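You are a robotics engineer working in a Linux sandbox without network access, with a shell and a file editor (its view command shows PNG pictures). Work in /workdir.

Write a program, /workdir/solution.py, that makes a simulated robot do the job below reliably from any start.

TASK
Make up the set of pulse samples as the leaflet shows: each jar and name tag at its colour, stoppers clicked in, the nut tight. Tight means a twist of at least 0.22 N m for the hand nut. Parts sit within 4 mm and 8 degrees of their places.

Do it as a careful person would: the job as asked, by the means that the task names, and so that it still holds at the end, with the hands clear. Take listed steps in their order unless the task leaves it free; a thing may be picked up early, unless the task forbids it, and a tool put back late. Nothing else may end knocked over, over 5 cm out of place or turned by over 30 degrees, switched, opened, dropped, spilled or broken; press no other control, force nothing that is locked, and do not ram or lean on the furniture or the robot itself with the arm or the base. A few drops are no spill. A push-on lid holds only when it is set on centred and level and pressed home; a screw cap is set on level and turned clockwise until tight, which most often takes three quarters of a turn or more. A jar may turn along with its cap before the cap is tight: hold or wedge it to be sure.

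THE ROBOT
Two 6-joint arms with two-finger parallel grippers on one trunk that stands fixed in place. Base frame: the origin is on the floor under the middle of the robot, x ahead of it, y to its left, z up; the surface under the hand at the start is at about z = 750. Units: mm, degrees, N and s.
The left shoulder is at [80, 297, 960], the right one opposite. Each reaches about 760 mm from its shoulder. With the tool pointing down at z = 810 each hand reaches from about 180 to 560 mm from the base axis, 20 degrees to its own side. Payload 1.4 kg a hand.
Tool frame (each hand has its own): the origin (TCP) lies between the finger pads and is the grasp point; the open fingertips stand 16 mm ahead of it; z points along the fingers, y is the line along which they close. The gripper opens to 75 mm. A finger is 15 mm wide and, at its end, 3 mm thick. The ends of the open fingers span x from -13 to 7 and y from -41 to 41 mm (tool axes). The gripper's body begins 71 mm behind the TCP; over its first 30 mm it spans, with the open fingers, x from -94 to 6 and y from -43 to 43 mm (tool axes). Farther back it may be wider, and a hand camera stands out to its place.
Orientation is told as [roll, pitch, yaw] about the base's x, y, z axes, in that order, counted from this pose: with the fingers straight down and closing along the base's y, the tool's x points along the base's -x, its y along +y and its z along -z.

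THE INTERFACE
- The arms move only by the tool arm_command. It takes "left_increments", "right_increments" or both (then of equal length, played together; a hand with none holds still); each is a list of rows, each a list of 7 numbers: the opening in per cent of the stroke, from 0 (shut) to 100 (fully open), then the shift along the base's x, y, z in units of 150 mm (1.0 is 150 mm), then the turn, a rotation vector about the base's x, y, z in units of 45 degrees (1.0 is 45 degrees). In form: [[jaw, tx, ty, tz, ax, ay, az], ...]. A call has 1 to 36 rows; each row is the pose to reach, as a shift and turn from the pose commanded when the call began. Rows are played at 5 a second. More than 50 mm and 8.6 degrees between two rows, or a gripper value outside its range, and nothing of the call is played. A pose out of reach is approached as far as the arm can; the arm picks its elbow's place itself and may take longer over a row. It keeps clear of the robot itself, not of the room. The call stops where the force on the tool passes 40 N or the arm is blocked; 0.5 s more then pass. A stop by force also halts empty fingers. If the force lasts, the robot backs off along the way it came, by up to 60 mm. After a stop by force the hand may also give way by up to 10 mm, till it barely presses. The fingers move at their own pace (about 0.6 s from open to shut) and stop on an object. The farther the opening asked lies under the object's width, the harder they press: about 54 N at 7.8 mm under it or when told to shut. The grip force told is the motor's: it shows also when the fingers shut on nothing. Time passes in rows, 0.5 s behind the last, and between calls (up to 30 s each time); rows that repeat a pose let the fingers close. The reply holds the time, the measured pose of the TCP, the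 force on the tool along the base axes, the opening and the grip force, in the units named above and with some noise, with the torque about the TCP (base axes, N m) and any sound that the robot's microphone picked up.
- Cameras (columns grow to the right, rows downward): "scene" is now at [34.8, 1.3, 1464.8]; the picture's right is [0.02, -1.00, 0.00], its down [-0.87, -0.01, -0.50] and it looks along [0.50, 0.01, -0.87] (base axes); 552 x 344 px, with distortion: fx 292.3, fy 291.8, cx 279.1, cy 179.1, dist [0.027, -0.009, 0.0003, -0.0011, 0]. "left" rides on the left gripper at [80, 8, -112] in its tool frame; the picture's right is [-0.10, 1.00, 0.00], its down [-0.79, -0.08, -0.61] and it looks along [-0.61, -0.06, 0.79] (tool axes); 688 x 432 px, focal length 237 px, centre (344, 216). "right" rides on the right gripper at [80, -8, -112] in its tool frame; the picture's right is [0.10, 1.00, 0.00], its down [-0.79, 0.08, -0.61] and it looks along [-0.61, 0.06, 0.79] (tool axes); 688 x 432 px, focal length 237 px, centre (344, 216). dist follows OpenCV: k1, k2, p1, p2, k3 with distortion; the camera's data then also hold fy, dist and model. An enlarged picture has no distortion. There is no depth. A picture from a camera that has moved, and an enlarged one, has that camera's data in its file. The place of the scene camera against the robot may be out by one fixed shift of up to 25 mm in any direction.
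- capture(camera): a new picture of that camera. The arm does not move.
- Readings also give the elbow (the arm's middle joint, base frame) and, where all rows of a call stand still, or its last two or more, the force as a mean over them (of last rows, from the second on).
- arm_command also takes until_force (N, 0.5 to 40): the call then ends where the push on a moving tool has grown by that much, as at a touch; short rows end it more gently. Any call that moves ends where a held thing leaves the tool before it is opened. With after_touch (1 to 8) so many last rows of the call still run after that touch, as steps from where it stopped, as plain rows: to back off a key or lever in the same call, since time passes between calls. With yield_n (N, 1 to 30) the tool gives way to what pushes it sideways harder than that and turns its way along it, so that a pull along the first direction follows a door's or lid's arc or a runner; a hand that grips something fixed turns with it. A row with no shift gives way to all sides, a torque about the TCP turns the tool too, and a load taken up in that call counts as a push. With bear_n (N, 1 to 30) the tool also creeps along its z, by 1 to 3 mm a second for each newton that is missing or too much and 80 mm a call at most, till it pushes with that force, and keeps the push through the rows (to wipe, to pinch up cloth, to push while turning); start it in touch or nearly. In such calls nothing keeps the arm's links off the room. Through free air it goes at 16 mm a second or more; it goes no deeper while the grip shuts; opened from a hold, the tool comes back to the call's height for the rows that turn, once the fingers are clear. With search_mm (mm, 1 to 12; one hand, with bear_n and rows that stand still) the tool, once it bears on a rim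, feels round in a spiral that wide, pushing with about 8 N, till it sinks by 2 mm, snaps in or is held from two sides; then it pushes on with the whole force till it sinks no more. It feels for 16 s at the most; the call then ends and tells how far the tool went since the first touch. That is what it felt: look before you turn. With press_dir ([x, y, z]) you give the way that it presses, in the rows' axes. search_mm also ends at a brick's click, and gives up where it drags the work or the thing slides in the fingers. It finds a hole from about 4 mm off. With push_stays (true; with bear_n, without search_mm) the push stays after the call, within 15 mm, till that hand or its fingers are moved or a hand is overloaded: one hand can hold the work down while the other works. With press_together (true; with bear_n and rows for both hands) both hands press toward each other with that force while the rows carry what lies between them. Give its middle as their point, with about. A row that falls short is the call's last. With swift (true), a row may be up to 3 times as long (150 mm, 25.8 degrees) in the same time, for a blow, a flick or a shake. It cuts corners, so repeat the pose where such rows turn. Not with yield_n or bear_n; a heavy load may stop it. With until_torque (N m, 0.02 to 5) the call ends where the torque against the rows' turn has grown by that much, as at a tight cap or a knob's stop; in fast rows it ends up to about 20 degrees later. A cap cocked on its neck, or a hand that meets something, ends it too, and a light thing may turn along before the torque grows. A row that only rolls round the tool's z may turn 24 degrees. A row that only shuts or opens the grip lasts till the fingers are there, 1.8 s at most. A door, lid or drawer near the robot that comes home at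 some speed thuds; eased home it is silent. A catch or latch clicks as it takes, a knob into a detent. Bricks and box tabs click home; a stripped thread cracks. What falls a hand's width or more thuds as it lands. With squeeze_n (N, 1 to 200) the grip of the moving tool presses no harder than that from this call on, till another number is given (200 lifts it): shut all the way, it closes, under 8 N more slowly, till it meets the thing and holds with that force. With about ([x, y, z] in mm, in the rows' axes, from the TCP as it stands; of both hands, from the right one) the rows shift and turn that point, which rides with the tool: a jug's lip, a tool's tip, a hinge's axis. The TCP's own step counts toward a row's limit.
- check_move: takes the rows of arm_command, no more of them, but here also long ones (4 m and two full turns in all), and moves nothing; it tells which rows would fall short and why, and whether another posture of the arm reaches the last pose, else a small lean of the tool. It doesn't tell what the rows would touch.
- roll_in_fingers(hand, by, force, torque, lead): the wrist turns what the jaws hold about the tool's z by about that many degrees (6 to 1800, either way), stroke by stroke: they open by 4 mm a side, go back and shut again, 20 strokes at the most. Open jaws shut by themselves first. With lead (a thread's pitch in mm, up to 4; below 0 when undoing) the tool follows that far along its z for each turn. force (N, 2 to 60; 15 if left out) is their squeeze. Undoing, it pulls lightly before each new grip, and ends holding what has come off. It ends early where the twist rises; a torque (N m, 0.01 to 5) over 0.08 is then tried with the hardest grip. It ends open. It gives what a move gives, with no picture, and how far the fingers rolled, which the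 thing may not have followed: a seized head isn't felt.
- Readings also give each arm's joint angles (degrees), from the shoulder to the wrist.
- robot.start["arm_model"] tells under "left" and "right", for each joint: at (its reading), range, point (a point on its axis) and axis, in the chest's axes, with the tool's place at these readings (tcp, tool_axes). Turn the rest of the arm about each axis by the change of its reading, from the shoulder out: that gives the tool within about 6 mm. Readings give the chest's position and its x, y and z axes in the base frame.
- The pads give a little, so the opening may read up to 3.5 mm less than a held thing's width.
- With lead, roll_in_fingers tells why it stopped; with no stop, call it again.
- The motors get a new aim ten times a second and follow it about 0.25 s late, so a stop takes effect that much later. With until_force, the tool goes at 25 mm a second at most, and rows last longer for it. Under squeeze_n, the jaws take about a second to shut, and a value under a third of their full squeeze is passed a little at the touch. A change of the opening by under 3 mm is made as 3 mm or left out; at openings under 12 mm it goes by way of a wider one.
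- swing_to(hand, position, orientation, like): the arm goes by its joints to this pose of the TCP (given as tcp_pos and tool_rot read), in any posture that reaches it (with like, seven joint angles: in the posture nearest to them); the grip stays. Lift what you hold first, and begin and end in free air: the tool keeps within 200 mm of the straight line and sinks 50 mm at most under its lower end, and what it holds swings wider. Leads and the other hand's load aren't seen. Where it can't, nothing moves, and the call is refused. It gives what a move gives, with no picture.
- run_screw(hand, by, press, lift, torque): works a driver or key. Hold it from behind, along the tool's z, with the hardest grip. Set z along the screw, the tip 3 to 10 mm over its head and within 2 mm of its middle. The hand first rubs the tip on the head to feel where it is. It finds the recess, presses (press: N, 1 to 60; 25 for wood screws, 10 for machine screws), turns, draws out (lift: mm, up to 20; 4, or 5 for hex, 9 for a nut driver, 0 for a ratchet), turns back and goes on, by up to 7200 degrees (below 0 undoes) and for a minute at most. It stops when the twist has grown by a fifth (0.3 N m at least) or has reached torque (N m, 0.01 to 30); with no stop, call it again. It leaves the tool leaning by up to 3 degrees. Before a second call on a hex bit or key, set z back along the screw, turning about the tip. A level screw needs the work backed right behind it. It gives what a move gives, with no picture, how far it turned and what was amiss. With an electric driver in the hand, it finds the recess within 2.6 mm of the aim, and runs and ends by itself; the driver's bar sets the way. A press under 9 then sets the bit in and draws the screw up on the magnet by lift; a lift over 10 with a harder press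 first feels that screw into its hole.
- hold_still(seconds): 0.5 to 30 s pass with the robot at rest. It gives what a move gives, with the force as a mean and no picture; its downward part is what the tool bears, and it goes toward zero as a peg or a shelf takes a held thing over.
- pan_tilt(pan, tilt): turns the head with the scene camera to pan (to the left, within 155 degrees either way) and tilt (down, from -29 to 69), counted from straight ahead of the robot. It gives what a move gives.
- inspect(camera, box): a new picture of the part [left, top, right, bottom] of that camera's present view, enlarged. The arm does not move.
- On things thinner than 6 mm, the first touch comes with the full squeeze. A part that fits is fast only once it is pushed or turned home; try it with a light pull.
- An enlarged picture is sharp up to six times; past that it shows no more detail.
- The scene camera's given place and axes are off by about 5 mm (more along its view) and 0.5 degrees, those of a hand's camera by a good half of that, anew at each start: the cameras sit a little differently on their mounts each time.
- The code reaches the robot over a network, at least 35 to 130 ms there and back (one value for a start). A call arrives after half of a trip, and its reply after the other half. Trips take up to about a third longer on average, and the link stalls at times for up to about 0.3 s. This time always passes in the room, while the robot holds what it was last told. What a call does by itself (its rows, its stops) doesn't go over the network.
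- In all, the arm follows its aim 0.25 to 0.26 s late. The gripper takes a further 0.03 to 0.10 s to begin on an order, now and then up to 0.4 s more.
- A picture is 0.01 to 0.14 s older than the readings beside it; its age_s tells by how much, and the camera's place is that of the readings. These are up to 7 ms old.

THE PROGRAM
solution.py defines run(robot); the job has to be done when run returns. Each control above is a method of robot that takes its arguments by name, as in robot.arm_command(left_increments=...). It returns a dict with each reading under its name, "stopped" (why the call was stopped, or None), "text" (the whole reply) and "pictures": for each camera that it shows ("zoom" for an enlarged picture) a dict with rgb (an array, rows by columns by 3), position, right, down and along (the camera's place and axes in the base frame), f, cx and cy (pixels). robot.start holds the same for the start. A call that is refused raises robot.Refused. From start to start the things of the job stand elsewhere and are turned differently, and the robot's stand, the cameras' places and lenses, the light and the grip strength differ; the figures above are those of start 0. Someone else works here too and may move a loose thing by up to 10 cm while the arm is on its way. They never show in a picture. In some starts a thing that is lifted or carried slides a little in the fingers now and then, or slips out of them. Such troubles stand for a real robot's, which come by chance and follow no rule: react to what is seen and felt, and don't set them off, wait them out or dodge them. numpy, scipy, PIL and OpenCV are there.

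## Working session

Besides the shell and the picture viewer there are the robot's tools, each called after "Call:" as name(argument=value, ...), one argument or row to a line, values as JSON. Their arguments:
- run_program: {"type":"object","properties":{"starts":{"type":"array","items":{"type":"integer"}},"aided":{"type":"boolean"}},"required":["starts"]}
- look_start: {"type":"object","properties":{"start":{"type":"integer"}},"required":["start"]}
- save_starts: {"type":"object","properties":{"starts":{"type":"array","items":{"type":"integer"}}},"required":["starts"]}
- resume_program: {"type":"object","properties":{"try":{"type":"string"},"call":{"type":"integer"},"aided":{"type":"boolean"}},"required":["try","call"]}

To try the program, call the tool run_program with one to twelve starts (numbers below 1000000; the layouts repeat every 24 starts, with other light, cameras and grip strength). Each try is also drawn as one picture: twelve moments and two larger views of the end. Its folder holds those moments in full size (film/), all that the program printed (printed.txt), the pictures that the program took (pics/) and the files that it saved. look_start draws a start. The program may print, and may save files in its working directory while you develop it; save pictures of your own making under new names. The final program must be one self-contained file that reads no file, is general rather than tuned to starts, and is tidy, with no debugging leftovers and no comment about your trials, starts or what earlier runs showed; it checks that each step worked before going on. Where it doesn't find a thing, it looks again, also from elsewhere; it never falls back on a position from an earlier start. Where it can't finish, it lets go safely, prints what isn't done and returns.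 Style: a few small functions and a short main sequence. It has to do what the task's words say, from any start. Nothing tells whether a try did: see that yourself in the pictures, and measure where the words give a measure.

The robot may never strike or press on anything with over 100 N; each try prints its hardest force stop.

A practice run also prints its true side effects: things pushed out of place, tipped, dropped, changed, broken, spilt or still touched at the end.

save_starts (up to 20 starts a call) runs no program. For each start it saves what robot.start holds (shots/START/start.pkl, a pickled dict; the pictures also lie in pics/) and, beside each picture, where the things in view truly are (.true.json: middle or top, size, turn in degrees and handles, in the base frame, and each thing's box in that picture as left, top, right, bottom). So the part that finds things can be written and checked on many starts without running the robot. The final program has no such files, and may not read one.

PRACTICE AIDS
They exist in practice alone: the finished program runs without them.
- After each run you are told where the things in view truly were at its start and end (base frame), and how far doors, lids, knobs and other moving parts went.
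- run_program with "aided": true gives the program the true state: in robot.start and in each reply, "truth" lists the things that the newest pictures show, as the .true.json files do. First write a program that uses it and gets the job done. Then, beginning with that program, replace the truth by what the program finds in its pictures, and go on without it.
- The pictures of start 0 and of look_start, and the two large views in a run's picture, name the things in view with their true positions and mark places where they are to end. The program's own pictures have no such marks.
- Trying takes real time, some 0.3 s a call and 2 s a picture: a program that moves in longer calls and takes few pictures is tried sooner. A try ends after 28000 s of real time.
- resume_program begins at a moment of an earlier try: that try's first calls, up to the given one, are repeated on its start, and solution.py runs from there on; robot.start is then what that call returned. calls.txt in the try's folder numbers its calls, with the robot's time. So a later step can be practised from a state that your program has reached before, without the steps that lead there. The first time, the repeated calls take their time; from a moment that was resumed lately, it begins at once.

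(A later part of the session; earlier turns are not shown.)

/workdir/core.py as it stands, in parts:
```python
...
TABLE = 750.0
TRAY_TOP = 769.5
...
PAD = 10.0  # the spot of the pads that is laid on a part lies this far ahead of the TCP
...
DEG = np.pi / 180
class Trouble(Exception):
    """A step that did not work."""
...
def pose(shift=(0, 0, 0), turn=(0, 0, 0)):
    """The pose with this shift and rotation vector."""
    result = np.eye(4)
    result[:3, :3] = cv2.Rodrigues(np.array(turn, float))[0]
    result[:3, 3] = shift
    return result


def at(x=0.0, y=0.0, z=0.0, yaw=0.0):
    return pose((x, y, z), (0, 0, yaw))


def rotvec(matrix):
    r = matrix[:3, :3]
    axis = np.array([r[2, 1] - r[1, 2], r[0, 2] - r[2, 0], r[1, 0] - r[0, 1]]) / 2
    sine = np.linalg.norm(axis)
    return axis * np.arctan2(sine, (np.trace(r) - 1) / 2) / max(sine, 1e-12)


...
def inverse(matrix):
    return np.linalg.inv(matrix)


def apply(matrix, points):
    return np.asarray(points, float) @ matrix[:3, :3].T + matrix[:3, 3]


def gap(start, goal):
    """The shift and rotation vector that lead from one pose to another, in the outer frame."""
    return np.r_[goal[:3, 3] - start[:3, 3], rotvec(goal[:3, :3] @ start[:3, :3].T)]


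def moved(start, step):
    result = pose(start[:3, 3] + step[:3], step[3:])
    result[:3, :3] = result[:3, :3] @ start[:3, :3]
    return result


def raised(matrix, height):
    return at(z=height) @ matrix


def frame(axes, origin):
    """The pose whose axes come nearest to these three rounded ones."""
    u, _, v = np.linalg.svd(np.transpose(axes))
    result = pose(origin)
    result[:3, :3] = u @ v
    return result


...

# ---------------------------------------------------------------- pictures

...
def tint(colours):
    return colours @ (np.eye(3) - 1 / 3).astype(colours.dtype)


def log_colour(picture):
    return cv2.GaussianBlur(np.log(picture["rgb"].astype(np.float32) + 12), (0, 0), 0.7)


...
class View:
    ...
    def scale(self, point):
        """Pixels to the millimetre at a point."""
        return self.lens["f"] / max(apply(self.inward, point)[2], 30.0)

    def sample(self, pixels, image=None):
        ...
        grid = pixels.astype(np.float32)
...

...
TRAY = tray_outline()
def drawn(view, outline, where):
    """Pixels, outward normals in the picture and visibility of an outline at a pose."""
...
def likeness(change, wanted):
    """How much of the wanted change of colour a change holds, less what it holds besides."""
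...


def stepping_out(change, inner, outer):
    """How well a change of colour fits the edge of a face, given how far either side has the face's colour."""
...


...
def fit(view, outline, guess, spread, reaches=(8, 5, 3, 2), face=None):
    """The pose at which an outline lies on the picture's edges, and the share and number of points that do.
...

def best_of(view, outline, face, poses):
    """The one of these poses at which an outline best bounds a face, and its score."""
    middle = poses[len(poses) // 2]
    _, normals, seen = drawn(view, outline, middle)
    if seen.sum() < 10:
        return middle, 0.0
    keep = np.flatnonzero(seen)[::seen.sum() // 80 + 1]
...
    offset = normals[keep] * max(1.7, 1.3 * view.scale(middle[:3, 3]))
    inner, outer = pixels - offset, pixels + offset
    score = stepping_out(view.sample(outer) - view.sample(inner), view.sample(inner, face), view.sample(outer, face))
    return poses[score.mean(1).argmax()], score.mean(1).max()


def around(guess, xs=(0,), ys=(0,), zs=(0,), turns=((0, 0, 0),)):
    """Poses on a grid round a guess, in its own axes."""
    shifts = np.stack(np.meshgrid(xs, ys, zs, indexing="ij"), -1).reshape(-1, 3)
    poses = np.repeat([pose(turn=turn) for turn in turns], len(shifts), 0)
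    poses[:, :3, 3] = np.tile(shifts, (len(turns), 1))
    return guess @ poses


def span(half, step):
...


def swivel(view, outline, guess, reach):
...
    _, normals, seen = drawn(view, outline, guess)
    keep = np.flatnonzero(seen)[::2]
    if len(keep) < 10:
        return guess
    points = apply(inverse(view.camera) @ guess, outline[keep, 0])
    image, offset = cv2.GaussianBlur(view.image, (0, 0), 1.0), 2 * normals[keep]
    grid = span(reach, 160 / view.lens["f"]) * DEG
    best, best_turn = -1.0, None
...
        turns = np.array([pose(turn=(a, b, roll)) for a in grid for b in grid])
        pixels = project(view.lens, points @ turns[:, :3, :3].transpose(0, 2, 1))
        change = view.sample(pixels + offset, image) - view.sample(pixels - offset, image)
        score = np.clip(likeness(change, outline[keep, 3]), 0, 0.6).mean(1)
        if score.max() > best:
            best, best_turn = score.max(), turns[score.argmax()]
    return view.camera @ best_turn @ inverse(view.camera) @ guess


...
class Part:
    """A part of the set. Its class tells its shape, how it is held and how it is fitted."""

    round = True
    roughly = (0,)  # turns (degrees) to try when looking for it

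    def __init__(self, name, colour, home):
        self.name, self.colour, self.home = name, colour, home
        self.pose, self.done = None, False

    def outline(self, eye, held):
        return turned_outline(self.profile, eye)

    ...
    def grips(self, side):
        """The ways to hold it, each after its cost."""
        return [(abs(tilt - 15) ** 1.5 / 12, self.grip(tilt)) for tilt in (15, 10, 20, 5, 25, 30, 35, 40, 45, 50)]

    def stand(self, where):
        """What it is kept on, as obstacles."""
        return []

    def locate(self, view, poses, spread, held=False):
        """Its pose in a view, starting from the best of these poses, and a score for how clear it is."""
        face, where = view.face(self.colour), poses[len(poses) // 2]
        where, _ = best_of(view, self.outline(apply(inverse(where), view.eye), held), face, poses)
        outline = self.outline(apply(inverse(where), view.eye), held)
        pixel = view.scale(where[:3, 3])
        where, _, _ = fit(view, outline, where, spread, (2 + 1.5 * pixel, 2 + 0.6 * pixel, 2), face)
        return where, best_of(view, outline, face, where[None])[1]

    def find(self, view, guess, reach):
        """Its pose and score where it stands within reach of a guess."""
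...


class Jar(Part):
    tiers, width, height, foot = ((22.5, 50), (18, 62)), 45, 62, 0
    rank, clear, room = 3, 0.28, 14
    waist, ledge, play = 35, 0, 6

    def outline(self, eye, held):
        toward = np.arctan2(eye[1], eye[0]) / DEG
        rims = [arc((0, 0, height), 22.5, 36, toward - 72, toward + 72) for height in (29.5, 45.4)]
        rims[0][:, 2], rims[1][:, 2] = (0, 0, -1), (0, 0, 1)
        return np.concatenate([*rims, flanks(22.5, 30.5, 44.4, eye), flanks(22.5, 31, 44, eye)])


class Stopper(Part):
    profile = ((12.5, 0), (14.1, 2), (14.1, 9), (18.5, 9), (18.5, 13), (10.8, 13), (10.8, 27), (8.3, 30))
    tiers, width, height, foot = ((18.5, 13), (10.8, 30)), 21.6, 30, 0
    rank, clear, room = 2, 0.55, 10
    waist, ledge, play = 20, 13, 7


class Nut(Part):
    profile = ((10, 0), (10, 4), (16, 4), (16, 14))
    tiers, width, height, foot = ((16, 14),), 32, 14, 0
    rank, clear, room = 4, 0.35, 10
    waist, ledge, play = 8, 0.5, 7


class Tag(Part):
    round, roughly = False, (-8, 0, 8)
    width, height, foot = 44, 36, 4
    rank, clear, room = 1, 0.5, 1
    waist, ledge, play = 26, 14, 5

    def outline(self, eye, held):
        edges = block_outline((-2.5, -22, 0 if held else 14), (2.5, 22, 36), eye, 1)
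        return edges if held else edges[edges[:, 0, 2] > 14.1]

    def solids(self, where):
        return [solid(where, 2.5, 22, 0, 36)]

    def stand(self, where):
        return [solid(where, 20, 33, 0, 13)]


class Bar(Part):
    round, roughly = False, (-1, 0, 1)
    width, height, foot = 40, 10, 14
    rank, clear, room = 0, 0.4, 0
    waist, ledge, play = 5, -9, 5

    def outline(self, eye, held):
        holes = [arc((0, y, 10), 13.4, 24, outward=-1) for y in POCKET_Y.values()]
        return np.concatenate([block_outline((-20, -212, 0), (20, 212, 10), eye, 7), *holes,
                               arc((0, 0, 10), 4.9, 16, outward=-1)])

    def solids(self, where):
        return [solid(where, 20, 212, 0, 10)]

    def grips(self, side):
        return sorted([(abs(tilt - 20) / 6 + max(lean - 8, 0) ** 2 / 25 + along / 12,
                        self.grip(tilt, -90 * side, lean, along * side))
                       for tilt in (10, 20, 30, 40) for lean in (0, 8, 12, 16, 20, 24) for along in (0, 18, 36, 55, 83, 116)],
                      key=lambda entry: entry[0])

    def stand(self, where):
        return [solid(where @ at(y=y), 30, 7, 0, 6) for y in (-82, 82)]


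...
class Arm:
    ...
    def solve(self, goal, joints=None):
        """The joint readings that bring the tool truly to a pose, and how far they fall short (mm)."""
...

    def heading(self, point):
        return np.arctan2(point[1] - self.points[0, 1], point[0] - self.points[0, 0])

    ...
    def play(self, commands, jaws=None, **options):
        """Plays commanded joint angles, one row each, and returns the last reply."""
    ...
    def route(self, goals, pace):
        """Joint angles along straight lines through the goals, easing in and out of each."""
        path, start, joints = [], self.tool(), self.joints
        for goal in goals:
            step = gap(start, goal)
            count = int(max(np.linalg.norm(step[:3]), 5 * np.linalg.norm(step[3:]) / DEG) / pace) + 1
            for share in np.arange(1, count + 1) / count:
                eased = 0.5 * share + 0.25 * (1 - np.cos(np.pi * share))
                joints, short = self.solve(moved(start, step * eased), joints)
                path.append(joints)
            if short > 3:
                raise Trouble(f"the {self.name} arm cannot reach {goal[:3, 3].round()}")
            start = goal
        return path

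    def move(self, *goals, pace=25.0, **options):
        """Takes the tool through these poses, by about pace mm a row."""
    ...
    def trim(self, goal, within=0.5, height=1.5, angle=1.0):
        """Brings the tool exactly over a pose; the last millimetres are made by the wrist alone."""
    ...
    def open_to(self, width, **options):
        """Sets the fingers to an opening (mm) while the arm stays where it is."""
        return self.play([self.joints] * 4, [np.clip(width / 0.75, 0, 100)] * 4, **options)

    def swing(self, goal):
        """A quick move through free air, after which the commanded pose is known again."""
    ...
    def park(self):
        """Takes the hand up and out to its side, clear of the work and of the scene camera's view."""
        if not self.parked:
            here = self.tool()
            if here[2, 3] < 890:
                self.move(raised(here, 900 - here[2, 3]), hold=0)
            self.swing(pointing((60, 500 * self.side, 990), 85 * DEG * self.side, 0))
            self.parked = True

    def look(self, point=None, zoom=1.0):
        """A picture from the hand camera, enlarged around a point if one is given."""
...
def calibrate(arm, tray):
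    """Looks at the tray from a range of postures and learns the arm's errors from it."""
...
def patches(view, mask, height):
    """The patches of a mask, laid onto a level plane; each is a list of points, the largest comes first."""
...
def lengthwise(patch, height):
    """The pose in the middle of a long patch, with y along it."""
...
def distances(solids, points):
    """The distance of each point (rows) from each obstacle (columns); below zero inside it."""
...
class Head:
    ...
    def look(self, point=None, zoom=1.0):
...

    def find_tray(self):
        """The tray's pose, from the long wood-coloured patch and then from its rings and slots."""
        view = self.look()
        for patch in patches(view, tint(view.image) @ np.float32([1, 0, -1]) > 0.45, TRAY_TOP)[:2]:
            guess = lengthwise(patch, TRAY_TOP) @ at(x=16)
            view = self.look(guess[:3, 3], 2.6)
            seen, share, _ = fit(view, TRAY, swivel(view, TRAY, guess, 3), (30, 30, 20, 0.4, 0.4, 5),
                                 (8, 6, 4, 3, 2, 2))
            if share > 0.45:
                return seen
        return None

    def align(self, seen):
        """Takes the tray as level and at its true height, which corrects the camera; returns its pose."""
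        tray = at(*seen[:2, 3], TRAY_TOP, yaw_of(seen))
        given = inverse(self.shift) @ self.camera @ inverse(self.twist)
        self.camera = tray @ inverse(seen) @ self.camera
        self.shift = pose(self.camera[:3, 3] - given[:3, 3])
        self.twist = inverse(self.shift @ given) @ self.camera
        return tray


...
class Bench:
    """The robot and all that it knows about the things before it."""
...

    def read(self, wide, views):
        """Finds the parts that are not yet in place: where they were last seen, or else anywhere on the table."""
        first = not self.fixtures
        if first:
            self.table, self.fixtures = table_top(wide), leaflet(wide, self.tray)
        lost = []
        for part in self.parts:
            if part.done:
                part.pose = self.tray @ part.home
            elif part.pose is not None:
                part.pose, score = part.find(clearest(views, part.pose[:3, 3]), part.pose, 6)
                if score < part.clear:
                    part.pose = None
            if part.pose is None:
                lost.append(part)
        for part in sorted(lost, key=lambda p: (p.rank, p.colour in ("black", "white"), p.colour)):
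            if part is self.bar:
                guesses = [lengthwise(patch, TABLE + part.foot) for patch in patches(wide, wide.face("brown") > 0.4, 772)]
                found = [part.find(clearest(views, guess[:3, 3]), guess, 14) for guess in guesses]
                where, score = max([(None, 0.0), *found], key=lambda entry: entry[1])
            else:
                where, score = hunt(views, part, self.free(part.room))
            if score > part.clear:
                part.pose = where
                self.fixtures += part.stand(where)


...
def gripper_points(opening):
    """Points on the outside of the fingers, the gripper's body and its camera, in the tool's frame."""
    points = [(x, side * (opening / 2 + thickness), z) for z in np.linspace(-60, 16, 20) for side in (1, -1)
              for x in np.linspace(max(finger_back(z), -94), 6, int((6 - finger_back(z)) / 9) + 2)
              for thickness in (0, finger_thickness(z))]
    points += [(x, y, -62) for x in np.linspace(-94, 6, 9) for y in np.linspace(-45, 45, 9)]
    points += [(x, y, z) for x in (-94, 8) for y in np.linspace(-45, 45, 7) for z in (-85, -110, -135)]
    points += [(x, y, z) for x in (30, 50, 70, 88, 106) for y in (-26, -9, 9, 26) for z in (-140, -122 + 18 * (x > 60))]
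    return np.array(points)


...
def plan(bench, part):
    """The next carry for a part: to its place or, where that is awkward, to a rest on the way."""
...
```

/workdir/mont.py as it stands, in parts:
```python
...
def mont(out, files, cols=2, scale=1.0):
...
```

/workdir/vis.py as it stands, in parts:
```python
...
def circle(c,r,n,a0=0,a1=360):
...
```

View /workdir/tmp/m.png

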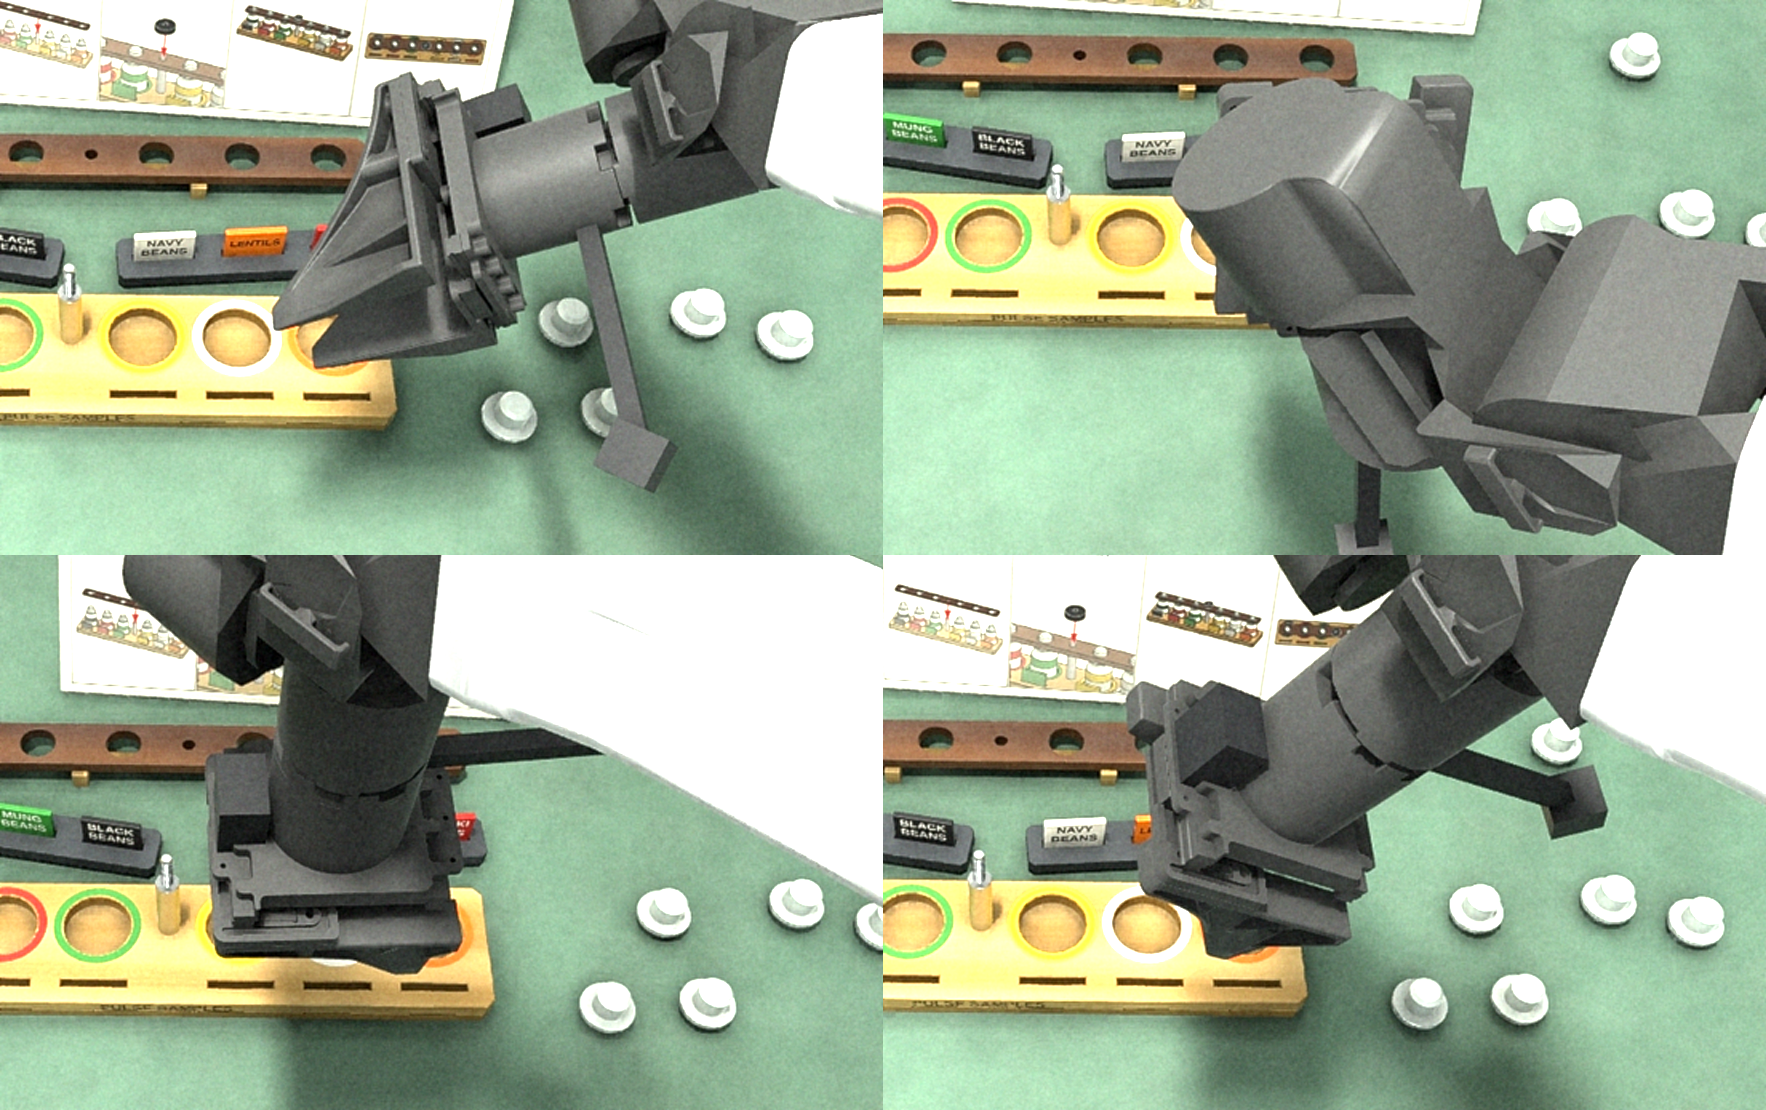

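```bash
cd /workdir && python3 - <<'EOF'
s=open('src/f_plan.py').read()
s=s.replace('''    points += [(x, y, z) for x in (30, 50, 70, 88, 106) for y in (-26, -9, 9, 26) for z in (-140, -122 + 18 * (x > 60))]
''','''    points += [(x, y, z) for x, z in ((25, -122), (45, -120), (68, -117), (80, -110), (91, -103), (106, -123))
               for y in (-22, -8, 8, 22)]
''')
open('src/f_plan.py','w').write(s)
s=open('src/b_z_parts.py').read()
s=s.replace("for tilt in (15, 10, 20, 5, 25, 30, 35, 40, 45, 50)]","for tilt in (15, 10, 20, 5, 25, 30, 35, 40, 44, 48, 52, 55)]")
s=s.replace("[(abs(tilt - 15) ** 1.5 / 12, self.grip(tilt)) for","[(abs(tilt - 15) ** 1.5 / 12, self.grip(tilt))\n                for")
open('src/b_z_parts.py','w').write(s)

s=open('src/c_arm.py').read()
s=s.replace('''                path.append(joints)
            if short > 3:''','''                path.append(joints)
            path += [joints] * (2 if goal is not goals[-1] else 0)
            if short > 8:''')
s=s.replace('''        return self.play([self.joints] * 4, [np.clip(width / 0.75, 0, 100)] * 4, **options)''','''        return self.play([self.joints] * 5, [np.clip(width / 0.75, 0, 100)] * 5, **options)''')
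s=s.replace('''            if here[2, 3] < 890:
                self.move(raised(here, 900 - here[2, 3]), hold=0)''','''            if here[2, 3] < 910:
                self.move(self.nearest(raised(here, 920 - here[2, 3])), hold=0)''')
s=s.replace('''    def heading(self, point):''','''    def nearest(self, goal):
        """This pose, drawn toward the shoulder as far as it takes to bring it well within reach."""
        for _ in range(12):
            joints, short = self.solve(goal)
            if short < 0.1 and joints[2] > 22 * DEG:
                break
            heading = self.heading(goal[:3, 3])
            goal = at(-8 * np.cos(heading), -8 * np.sin(heading)) @ goal
        return goal

    def heading(self, point):''')
open('src/c_arm.py','w').write(s)

s=open('src/e_bench.py').read()
s=s.replace('''    def read(self, wide, views):''','''    def survey(self):
        """Clears the scene camera's view and finds the tray and the parts."""
        for arm in self.arms:
            arm.park()
        seen = self.head.find_tray(self.tray)
        if seen is None:
            raise Trouble("the tray is not to be seen")
        self.tray = self.head.align(seen) if self.tray is None else seen
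        wide = self.head.look()
        self.read(wide, [self.head.look(np.array([x, y, TABLE]), 2.6) for x in (320, 600) for y in (430, 0, -430)])

    def read(self, wide, views):''')
open('src/e_bench.py','w').write(s)
s=open('src/d_scene.py').read()
a=s.index('    def find_tray'); b=s.index('    def align')
s=s[:a]+'''    def find_tray(self, last):
        """The tray's pose, from the long wood-coloured patch and then from its rings and slots."""
        view = self.look()
        wood = patches(view, tint(view.image) @ np.float32([1, 0, -1]) > 0.45, TRAY_TOP)
        guesses = [lengthwise(patch, TRAY_TOP) @ at(16, -8) for patch in wood]
        for guess in guesses if last is None else [last, *guesses]:
            view = self.look(guess[:3, 3], 2.6)
            if last is None:
                guess, spread = swivel(view, TRAY, guess, 3), (30, 30, 20, 0.4, 0.4, 5)
            else:
                guess, spread = shuffle(view, TRAY, guess), (10, 10, 0.1, 0.01, 0.01, 3)
            seen, share, _ = fit(view, TRAY, guess, spread, (6, 4, 3, 2, 2))
            if share > (0.45 if last is None else 0.25):
                return seen
        return None

'''+s[b:]
open('src/d_scene.py','w').write(s)
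s=open('src/b_vision.py').read()
a=s.index('def best_of'); b=s.index('def around')
s=s[:a]+'''def best_of(view, outline, poses, face=None):
    """The one of these poses at which an outline lies best on the picture's edges, and its score."""
    middle = poses[len(poses) // 2]
    _, normals, seen = drawn(view, outline, middle)
    if seen.sum() < 10:
        return middle, 0.0
    keep = np.flatnonzero(seen)[::seen.sum() // (240 if face is None else 80) + 1]
    pixels = view.pixels(outline[keep, 0] @ poses[:, :3, :3].transpose(0, 2, 1) + poses[:, None, :3, 3])
    offset = normals[keep] * max(1.7, 1.3 * view.scale(middle[:3, 3]))
    inner, outer = pixels - offset, pixels + offset
    change = view.sample(outer) - view.sample(inner)
    if face is None:
        score = np.clip(likeness(change, outline[keep, 3]), 0, 0.6).mean(1)
    else:
        score = stepping_out(change, view.sample(inner, face), view.sample(outer, face)).mean(1)
    return poses[score.argmax()], score.max()


'''+s[b:]
a=s.index('def swivel')
s=s[:a]+'''def swivel(view, outline, guess, reach):
    """The guess, turned about the camera by up to reach degrees to where the outline matches best."""
    grid, found = span(reach, 160 / view.lens["f"]) * DEG, []
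    for roll in span(reach, 1.5) * DEG:
        turns = np.array([pose(turn=(a, b, roll)) for a in grid for b in grid])
        found.append(best_of(view, outline, view.camera @ turns @ view.inward @ guess))
    return max(found, key=lambda entry: entry[1])[0]


def shuffle(view, outline, guess):
    """The guess, moved over the table to where the outline matches best."""
    turns = [(0, 0, turn * DEG) for turn in span(3, 1)]
    return best_of(view, outline, around(guess, span(20, 2), span(20, 2), turns=turns))[0]


'''
open('src/b_vision.py','w').write(s)
s=open('src/b_z_parts.py').read()
s=s.replace("held), face, poses)","held), poses, face)").replace("best_of(view, outline, face, where[None])","best_of(view, outline, where[None], face)")
s=s.replace("    waist, ledge, play = 35, 0, 6\n","    waist, ledge, play, entry = 35, 0, 6, 12\n")
s=s.replace("    waist, ledge, play = 20, 13, 7\n","    waist, ledge, play, entry = 20, 13, 7, 9\n")
s=s.replace("    waist, ledge, play = 8, 0.5, 7\n","    waist, ledge, play, entry = 8, 0.5, 7, 18\n")
s=s.replace("    waist, ledge, play = 26, 14, 5\n","    waist, ledge, play, entry = 26, 14, 5, 12\n")
s=s.replace("    waist, ledge, play = 5, -9, 5\n","    waist, ledge, play, entry = 5, -9, 5, 28\n")
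s=s.replace('''    def stand(self, where):
        """What it is kept on''','''    def underside(self):
        """Points round its foot."""
        _, _, _, half_x, half_y, radius, _ = self.solids(np.eye(4))[0]
        return np.array([(x, y, 0) for x in (-half_x - radius, 0, half_x + radius)
                         for y in np.linspace(-1, 1, int(half_y) // 10 + 3) * (half_y + radius)])

    def stand(self, where):
        """What it is kept on''')
open('src/b_z_parts.py','w').write(s)
EOF
cat > src/g_carry.py <<'EOF'
# ---------------------------------------------------------------- carrying

def checked(reply):
    if reply["stopped"]:
        raise Trouble(f"a move was stopped: {reply['stopped']}")


def travel(bench, arm, goal, part, opening, held=None):
    """Takes the tool up, across and down to a pose, no higher than the things under its way call for."""
    for other in bench.arms:
        if other is not arm:
            other.park()
    if arm.parked:
        arm.swing(arm.nearest(raised(goal, 950 - goal[2, 3])))
    points, solids, start = gripper_points(max(opening, arm.width))[::2], bench.solids(), arm.tool()
    if held is not None:
        points, solids = np.r_[points, apply(held, part.underside())], bench.solids(part)
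    step, level = gap(start, goal) * [1, 1, 0, 1, 1, 1], min(start[2, 3], goal[2, 3])
    for share in np.linspace(0, 1, int(np.linalg.norm(step[:2]) / 15 + np.linalg.norm(step[3:]) / 0.15) + 2):
        spots = apply(moved(start, share * step), points)
        tops = np.where(distances(solids, spots * [1, 1, 0]) < 14, solids[:, -1], TABLE)
        level = max(level, start[2, 3] + (np.where(tops > 900, TABLE, tops).max(1) - spots[:, 2]).max() + 14)
    ways = [arm.nearest(raised(end, level - end[2, 3])) for end in (start, goal) if level > end[2, 3] + 2]
    arm.jaw = arm.jaw if held is not None else min(opening / 0.75, 100)
    checked(arm.move(*ways, goal))


def sight(arm, part, where, reach=14):
    """Where the hand camera sees a standing part, near where it is thought to be."""
    view = arm.look(apply(where, (0, 0, part.height / 2)), part.zoom)
    seen, score = part.find(view, where, reach)
    if score < part.clear:
        raise Trouble(f"the {part.name} is not where it was")
    return seen


def in_hand(arm, part, view, held):
    """The part's pose in the tool's frame, allowing for a slide between the fingers."""
    pads = at(z=PAD)
    turns = [(0, turn * DEG, 0) for turn in span(12, 4)]
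    poses = around(view.tool @ pads, span(10, 2), (0,), span(10, 2), turns) @ inverse(pads) @ held
    seen, score = part.locate(view, poses, part.loose, held=True)
    if score < 0.7 * part.clear or arm.width < part.width - 6:
        raise Trouble(f"the {part.name} is not in the hand")
    return inverse(view.tool) @ seen


def pick(bench, arm, part, grip, start):
    """Takes hold of a part and lifts it clear; returns its pose in the tool's frame."""
    opening = part.width + 2 * part.play
    over = part.height + 10 - apply(grip, (6, 0, 16))[2]
    travel(bench, arm, raised(start @ grip, over), part, opening)
    start = part.pose = sight(arm, part, start)
    arm.trim(raised(start @ grip, over), 1.5, 4)
    checked(arm.move(start @ grip, pace=10))
    arm.trim(start @ grip, 0.8, 0.8)
    if arm.tool()[2, 3] > (start @ grip)[2, 3] + 3:
        raise Trouble(f"the fingers do not get down round the {part.name}")
    held = inverse(arm.tool()) @ start
    held[1, 3] -= apply(held, apply(grip, (0, 0, PAD)))[1]
    arm.open_to(0)
    if not -5 < arm.width - part.width < 3.5:
        raise Trouble(f"the fingers have not got the {part.name} (opening {arm.width} mm)")
    checked(arm.move(raised(arm.tool(), 25), pace=6))
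    return held


def take_aim(bench, arm, part, held, goal):
    """Looks at the held part and at its place in one picture; returns the part's hold and that place."""
    view = arm.look(apply(arm.tool() @ held, (0, 0, -5)), part.aim_zoom)
    held = in_hand(arm, part, view, held)
    if goal[2, 3] > TABLE + 1:
        tray, _, count = fit(view, TRAY, bench.tray, (3, 3, 1, 0.15, 0.15, 0.5), (12, 8, 5, 3, 2))
        print("   tray", gap(bench.tray, tray) / np.repeat([1, DEG], 3), count)
        if count < 40:
            raise Trouble("the tray is not where it was")
        goal = tray @ inverse(bench.tray) @ goal
        if isinstance(part, Stopper):
            jar = bench.jars[bench.stoppers.index(part)]
            seen, score = jar.find(view, raised(goal, -53), 2)
            if score > jar.clear:
                goal = raised(seen, 53)
    return held, goal


def lower(arm, part, held, goal, entry):
    """Lowers a held part into its place; returns by how much it stays over it."""
    tool = goal @ inverse(held)
    checked(arm.move(raised(tool, entry + 2), pace=6))
    arm.trim(raised(tool, entry + 2), 0.35, 1.2, 0.5)
    print("   trimmed", gap(arm.tool(), raised(tool, entry + 2)) / np.repeat([1, DEG], 3))
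    arm.move(raised(tool, -3), pace=3, free=False)
    print("   lowered", gap(arm.tool(), tool) / np.repeat([1, DEG], 3))
    return (arm.tool() @ held)[2, 3] - goal[2, 3]


def let_go(arm, part):
    arm.open_to(part.width + 2 * part.play)
    arm.move(arm.nearest(raised(arm.tool(), part.height + 5)), pace=10)


def put(bench, arm, part, held, goal):
    """Carries a held part to a pose, seats it there and lets go."""
    entry = part.entry if goal[2, 3] > TABLE + 1 else 0
    travel(bench, arm, raised(goal, entry + 12) @ inverse(held), part, part.width, held)
    held, aim = take_aim(bench, arm, part, held, goal)
    lower(arm, part, held, aim, entry)
    let_go(arm, part)
    part.pose = sight(arm, part, aim, 4)
    print("   rests", gap(aim, part.pose)[:3])


EOF
python3 - <<'EOF'
s=open('/workdir/src/b_z_parts.py').read()
s=s.replace("    round = True\n","    round, zoom, aim_zoom = True, 2.8, 2.0\n    loose = (2, 2, 1, 3, 3, 0.01)\n")
s=s.replace("    round, roughly = False, (-8, 0, 8)\n","    round, roughly, loose = False, (-8, 0, 8), (2, 1, 1, 1, 3, 3)\n")
s=s.replace("    round, roughly = False, (-1, 0, 1)\n","    round, roughly, loose, zoom, aim_zoom = False, (-1, 0, 1), (2, 3, 2, 3, 8, 2), 1.5, 1.5\n")
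open('/workdir/src/b_z_parts.py','w').write(s)
EOF
./build.sh
cat > dev.py <<'EOF'
"""Dev harness: logs replies and draws every fit."""
import sys,pickle,time,cv2,numpy as np
import core
from core import *
from mont import mont
np.set_printoptions(precision=2,suppress=True,linewidth=200)
LOG=[]; SHOTS=[]; FITS=[]; N=[0]
class Spy:
    def __init__(s,r): s.r=r; s.start=r.start; s.Refused=r.Refused; s.arms=[]
    def __getattr__(s,n):
        f=getattr(s.r,n)
        def g(**k):
            N[0]+=1
            rep=f(**k)
            LOG.append((N[0],n,k,{a:b for a,b in rep.items() if a not in('pictures','truth')}))
            t=rep.get('text','')
            snd=[l for l in t.splitlines() if 'sound' in l.lower() or 'heard' in l.lower()]
            if rep.get('stopped') or snd: print(f'   [{N[0]}] {n} stopped={rep.get("stopped")} {snd}')
            return rep
        return g
def overlay(view,part,where,held=False,size=300,text=''):
    mm=110 if isinstance(part,Bar) else 46
    im=view.lens['rgb'][...,::-1].copy()
    c=view.pixels(apply(where,(0,0,part.height/2))); s=view.scale(where[:3,3]); k=size/(2*mm*s)
    M=np.array([[k,0,size/2-k*c[0]],[0,k,size/2-k*c[1]]]); out=cv2.warpAffine(im,M,(size,size),flags=cv2.INTER_CUBIC)
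    px,n,seen=drawn(view,part.outline(apply(inverse(where),view.eye),held),where)
    for p,ok in zip(px*k+M[:,2],seen):
        if np.abs(p).max()<2000: cv2.circle(out,tuple(int(round(x*8)) for x in p),6,(255,0,255) if ok else (255,255,0),-1,cv2.LINE_AA,3)
    cv2.putText(out,text,(2,12),0,0.42,(255,255,255),1,cv2.LINE_AA)
    return out
_locate=Part.locate
def locate(self,view,poses,spread,held=False,*a,**k):
    w,s=_locate(self,view,poses,spread,held,*a,**k)
    if view.tool is not None:
        g=poses[len(poses)//2]; d=inverse(g)@w
        print(f'   [{N[0]}] {"held" if held else "see"} {self.name}: {s:.2f} d{d[:3,3]} r{rotvec(d)/DEG}')
        SHOTS.append(overlay(view,self,w,held,text=f'{N[0]} {s:.2f} {d[:3,3].round(1)}'))
        lens={a:b for a,b in view.lens.items() if a!='rgb'}
        FITS.append(dict(n=N[0],cls=type(self).__name__,colour=self.colour,lens=lens,png=cv2.imencode('.png',view.lens['rgb'])[1],camera=view.camera,tool=view.tool,opening=view.opening,
                         balance=(view.image-log_colour(view.lens)).mean((0,1)),guess=g,where=w,held=held,score=s))
    return w,s
Part.locate=locate
def finish(bench=None):
    for i in range(0,len(SHOTS),24): mont(f'fits{i//24}.png',SHOTS[i:i+24],6,1)
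    pickle.dump((LOG,FITS),open('log.pkl','wb'))
def guarded(job):
    def run(robot):
        robot=Spy(robot); t=time.time()
        try: job(robot)
        finally: finish(); print(f'real {time.time()-t:.0f}s calls {N[0]}')
    return run
EOF
cat > solution.py <<'EOF'
import sys; sys.path.insert(0,'/workdir')
from dev import *
def move_part(b,p):
    for k in range(3):
        arm,grip,start,goal=plan(b,p)
        print(p.name,arm.name,'tilt',round(np.degrees(np.arccos(-grip[2,2]))),start[:3,3],'->',goal[:3,3])
        held=pick(b,arm,p,grip,start); put(b,arm,p,held,goal)
        if np.linalg.norm(gap(goal,b.tray@p.home)[:3])<1: p.done=True; break
@guarded
def run(robot):
    b=Bench(robot); b.survey()
    print([p.name for p in b.parts if p.pose is None])
    for a in b.arms: calibrate(a,b.tray)
    for p in (b.jars[1],b.jars[4],b.jars[0],b.tags[2],b.tags[5]):
        move_part(b,p)
    for a in b.arms: a.park()
EOF
```

```text
(no output)
```

Call:
run_program(
  starts=[0],
)

```text
start 0: the program crashed; ended at 131 s after 78 calls; force stops 0; side effects: none; picture: runs/012_start0/film.png
truly, at the start (base frame, mm): black sample jar middle [562.0, 396.0, 781.0], turned -13.0 degrees; black name tag middle [535.0, 73.0, 772.0], turned -100.0 degrees; red sample jar middle [294.0, 300.0, 781.0], turned 163.0 degrees; red name tag middle [543.0, -168.0, 772.0], turned -86.0 degrees; green sample jar middle [560.0, 317.0, 781.0], turned -130.0 degrees; green name tag middle [546.0, 138.0, 772.0], turned -100.0 degrees; yellow sample jar middle [604.0, 558.0, 781.0], turned 9.0 degrees; yellow name tag middle [557.0, 203.0, 772.0], turned -100.0 degrees; white sample jar middle [454.0, 320.0, 781.0], turned -173.0 degrees; white name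 tag middle [533.0, -36.0, 772.0], turned -86.0 degrees; orange sample jar middle [395.0, 412.0, 781.0], turned -101.0 degrees; orange name tag middle [538.0, -102.0, 772.0], turned -86.0 degrees; keeper bar middle [621.0, 18.0, 769.0], turned -90.0 degrees; small stopper middle [404.0, -270.0, 765.0], turned 65.0 degrees; small stopper middle [408.0, -339.0, 765.0], turned 80.0 degrees; small stopper middle [481.0, -323.0, 765.0], turned 33.0 degrees
truly, at the end (base frame, mm): black sample jar middle [562.0, 396.0, 781.0], turned -13.0 degrees; black name tag middle [535.0, 73.0, 772.0], turned -100.0 degrees; red sample jar middle [465.0, 142.0, 795.0], turned 142.0 degrees; red name tag middle [543.0, -168.0, 772.0], turned -86.0 degrees; green sample jar middle [560.0, 317.0, 781.0], turned -130.0 degrees; green name tag middle [546.0, 138.0, 772.0], turned -100.0 degrees; yellow sample jar middle [604.0, 558.0, 781.0], turned 9.0 degrees; yellow name tag middle [557.0, 203.0, 772.0], turned -100.0 degrees; white sample jar middle [454.0, 320.0, 781.0], turned -173.0 degrees; white name tag middle [533.0, -36.0, 772.0], turned -86.0 degrees; orange sample jar middle [395.0, 412.0, 781.0], turned -101.0 degrees; orange name tag middle [538.0, -102.0, 772.0], turned -86.0 degrees; keeper bar middle [621.0, 18.0, 769.0], turned -90.0 degrees; small stopper middle [404.0, -270.0, 765.0], turned 65.0 degrees; small stopper middle [408.0, -339.0, 765.0], turned 80.0 degrees; small stopper middle [481.0, -323.0, 765.0], turned 33.0 degrees
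[]
red jar left tilt 15 [287.86 297.16 750.01] -> [454.73 144.24 757.5 ]
   [56] see red jar: 0.77 d[-0.85  0.36 -0.33] r[ 0.01 -0.03 -0.  ]
   [66] held red jar: 0.97 d[ 3.05  0.18 -5.33] r[0.43 1.93 0.  ]
   tray [ 0.67 -1.3   0.66 -0.06 -0.13 -0.1 ] 316
   trimmed [ 2.78 -1.8   2.08 -0.15 -0.41  0.18]
   lowered [ 2.43 -1.44 -7.2  -0.33 -0.4   0.23]
   [78] see red jar: 0.18 d[3.91 0.45 0.02] r[ 0. -0.  0.]
real 180s calls 78
Traceback (most recent call last):
  File "/workdir/dev.py", line 49, in run
    try: job(robot)
         ~~~^^^^^^^
  File "solution.py", line 15, in run
    move_part(b,p)
    ~~~~~~~~~^^^^^
  File "solution.py", line 7, in move_part
    held=pick(b,arm,p,grip,start); put(b,arm,p,held,goal)
                                   ~~~^^^^^^^^^^^^^^^^^^^
  File "/workdir/core.py", line 1163, in put
    part.pose = sight(arm, part, aim, 4)
                ~~~~~^^^^^^^^^^^^^^^^^^^
  File "/workdir/core.py", line 1087, in sight
    raise Trouble(f"the {part.name} is not where it was")
core.Trouble: the red jar is not where it was
```

```bash
cd /workdir
cat runs/012_start0/calls.txt | sed -n 50,80p | cut -c1-220; wc -l core.py src/*.py
```

```text
50 83.1 s arm_command
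51 83.2 s capture
52 84.4 s arm_command
53 86.5 s swing_to
54 88.5 s swing_to
55 91.5 s arm_command
56 91.6 s inspect
57 93.3 s arm_command
58 94.9 s arm_command
59 96.5 s arm_command
60 98.9 s arm_command
61 100.5 s arm_command
62 102.2 s arm_command
63 103.8 s arm_command
64 106.2 s arm_command
65 110.8 s arm_command
66 110.9 s inspect
67 112.9 s arm_command
68 114.5 s arm_command
69 116.1 s arm_command
70 117.7 s arm_command
71 119.3 s arm_command
72 121.0 s arm_command
73 122.6 s arm_command
74 124.2 s arm_command
75 126.8 s arm_command
76 128.4 s arm_command
77 131.2 s arm_command
78 131.3 s inspect
  1166 core.py
    98 src/a_base.py
   316 src/b_vision.py
   127 src/b_z_parts.py
   246 src/c_arm.py
   116 src/d_scene.py
    67 src/e_bench.py
    84 src/f_plan.py
   112 src/g_carry.py
  2332 total
```

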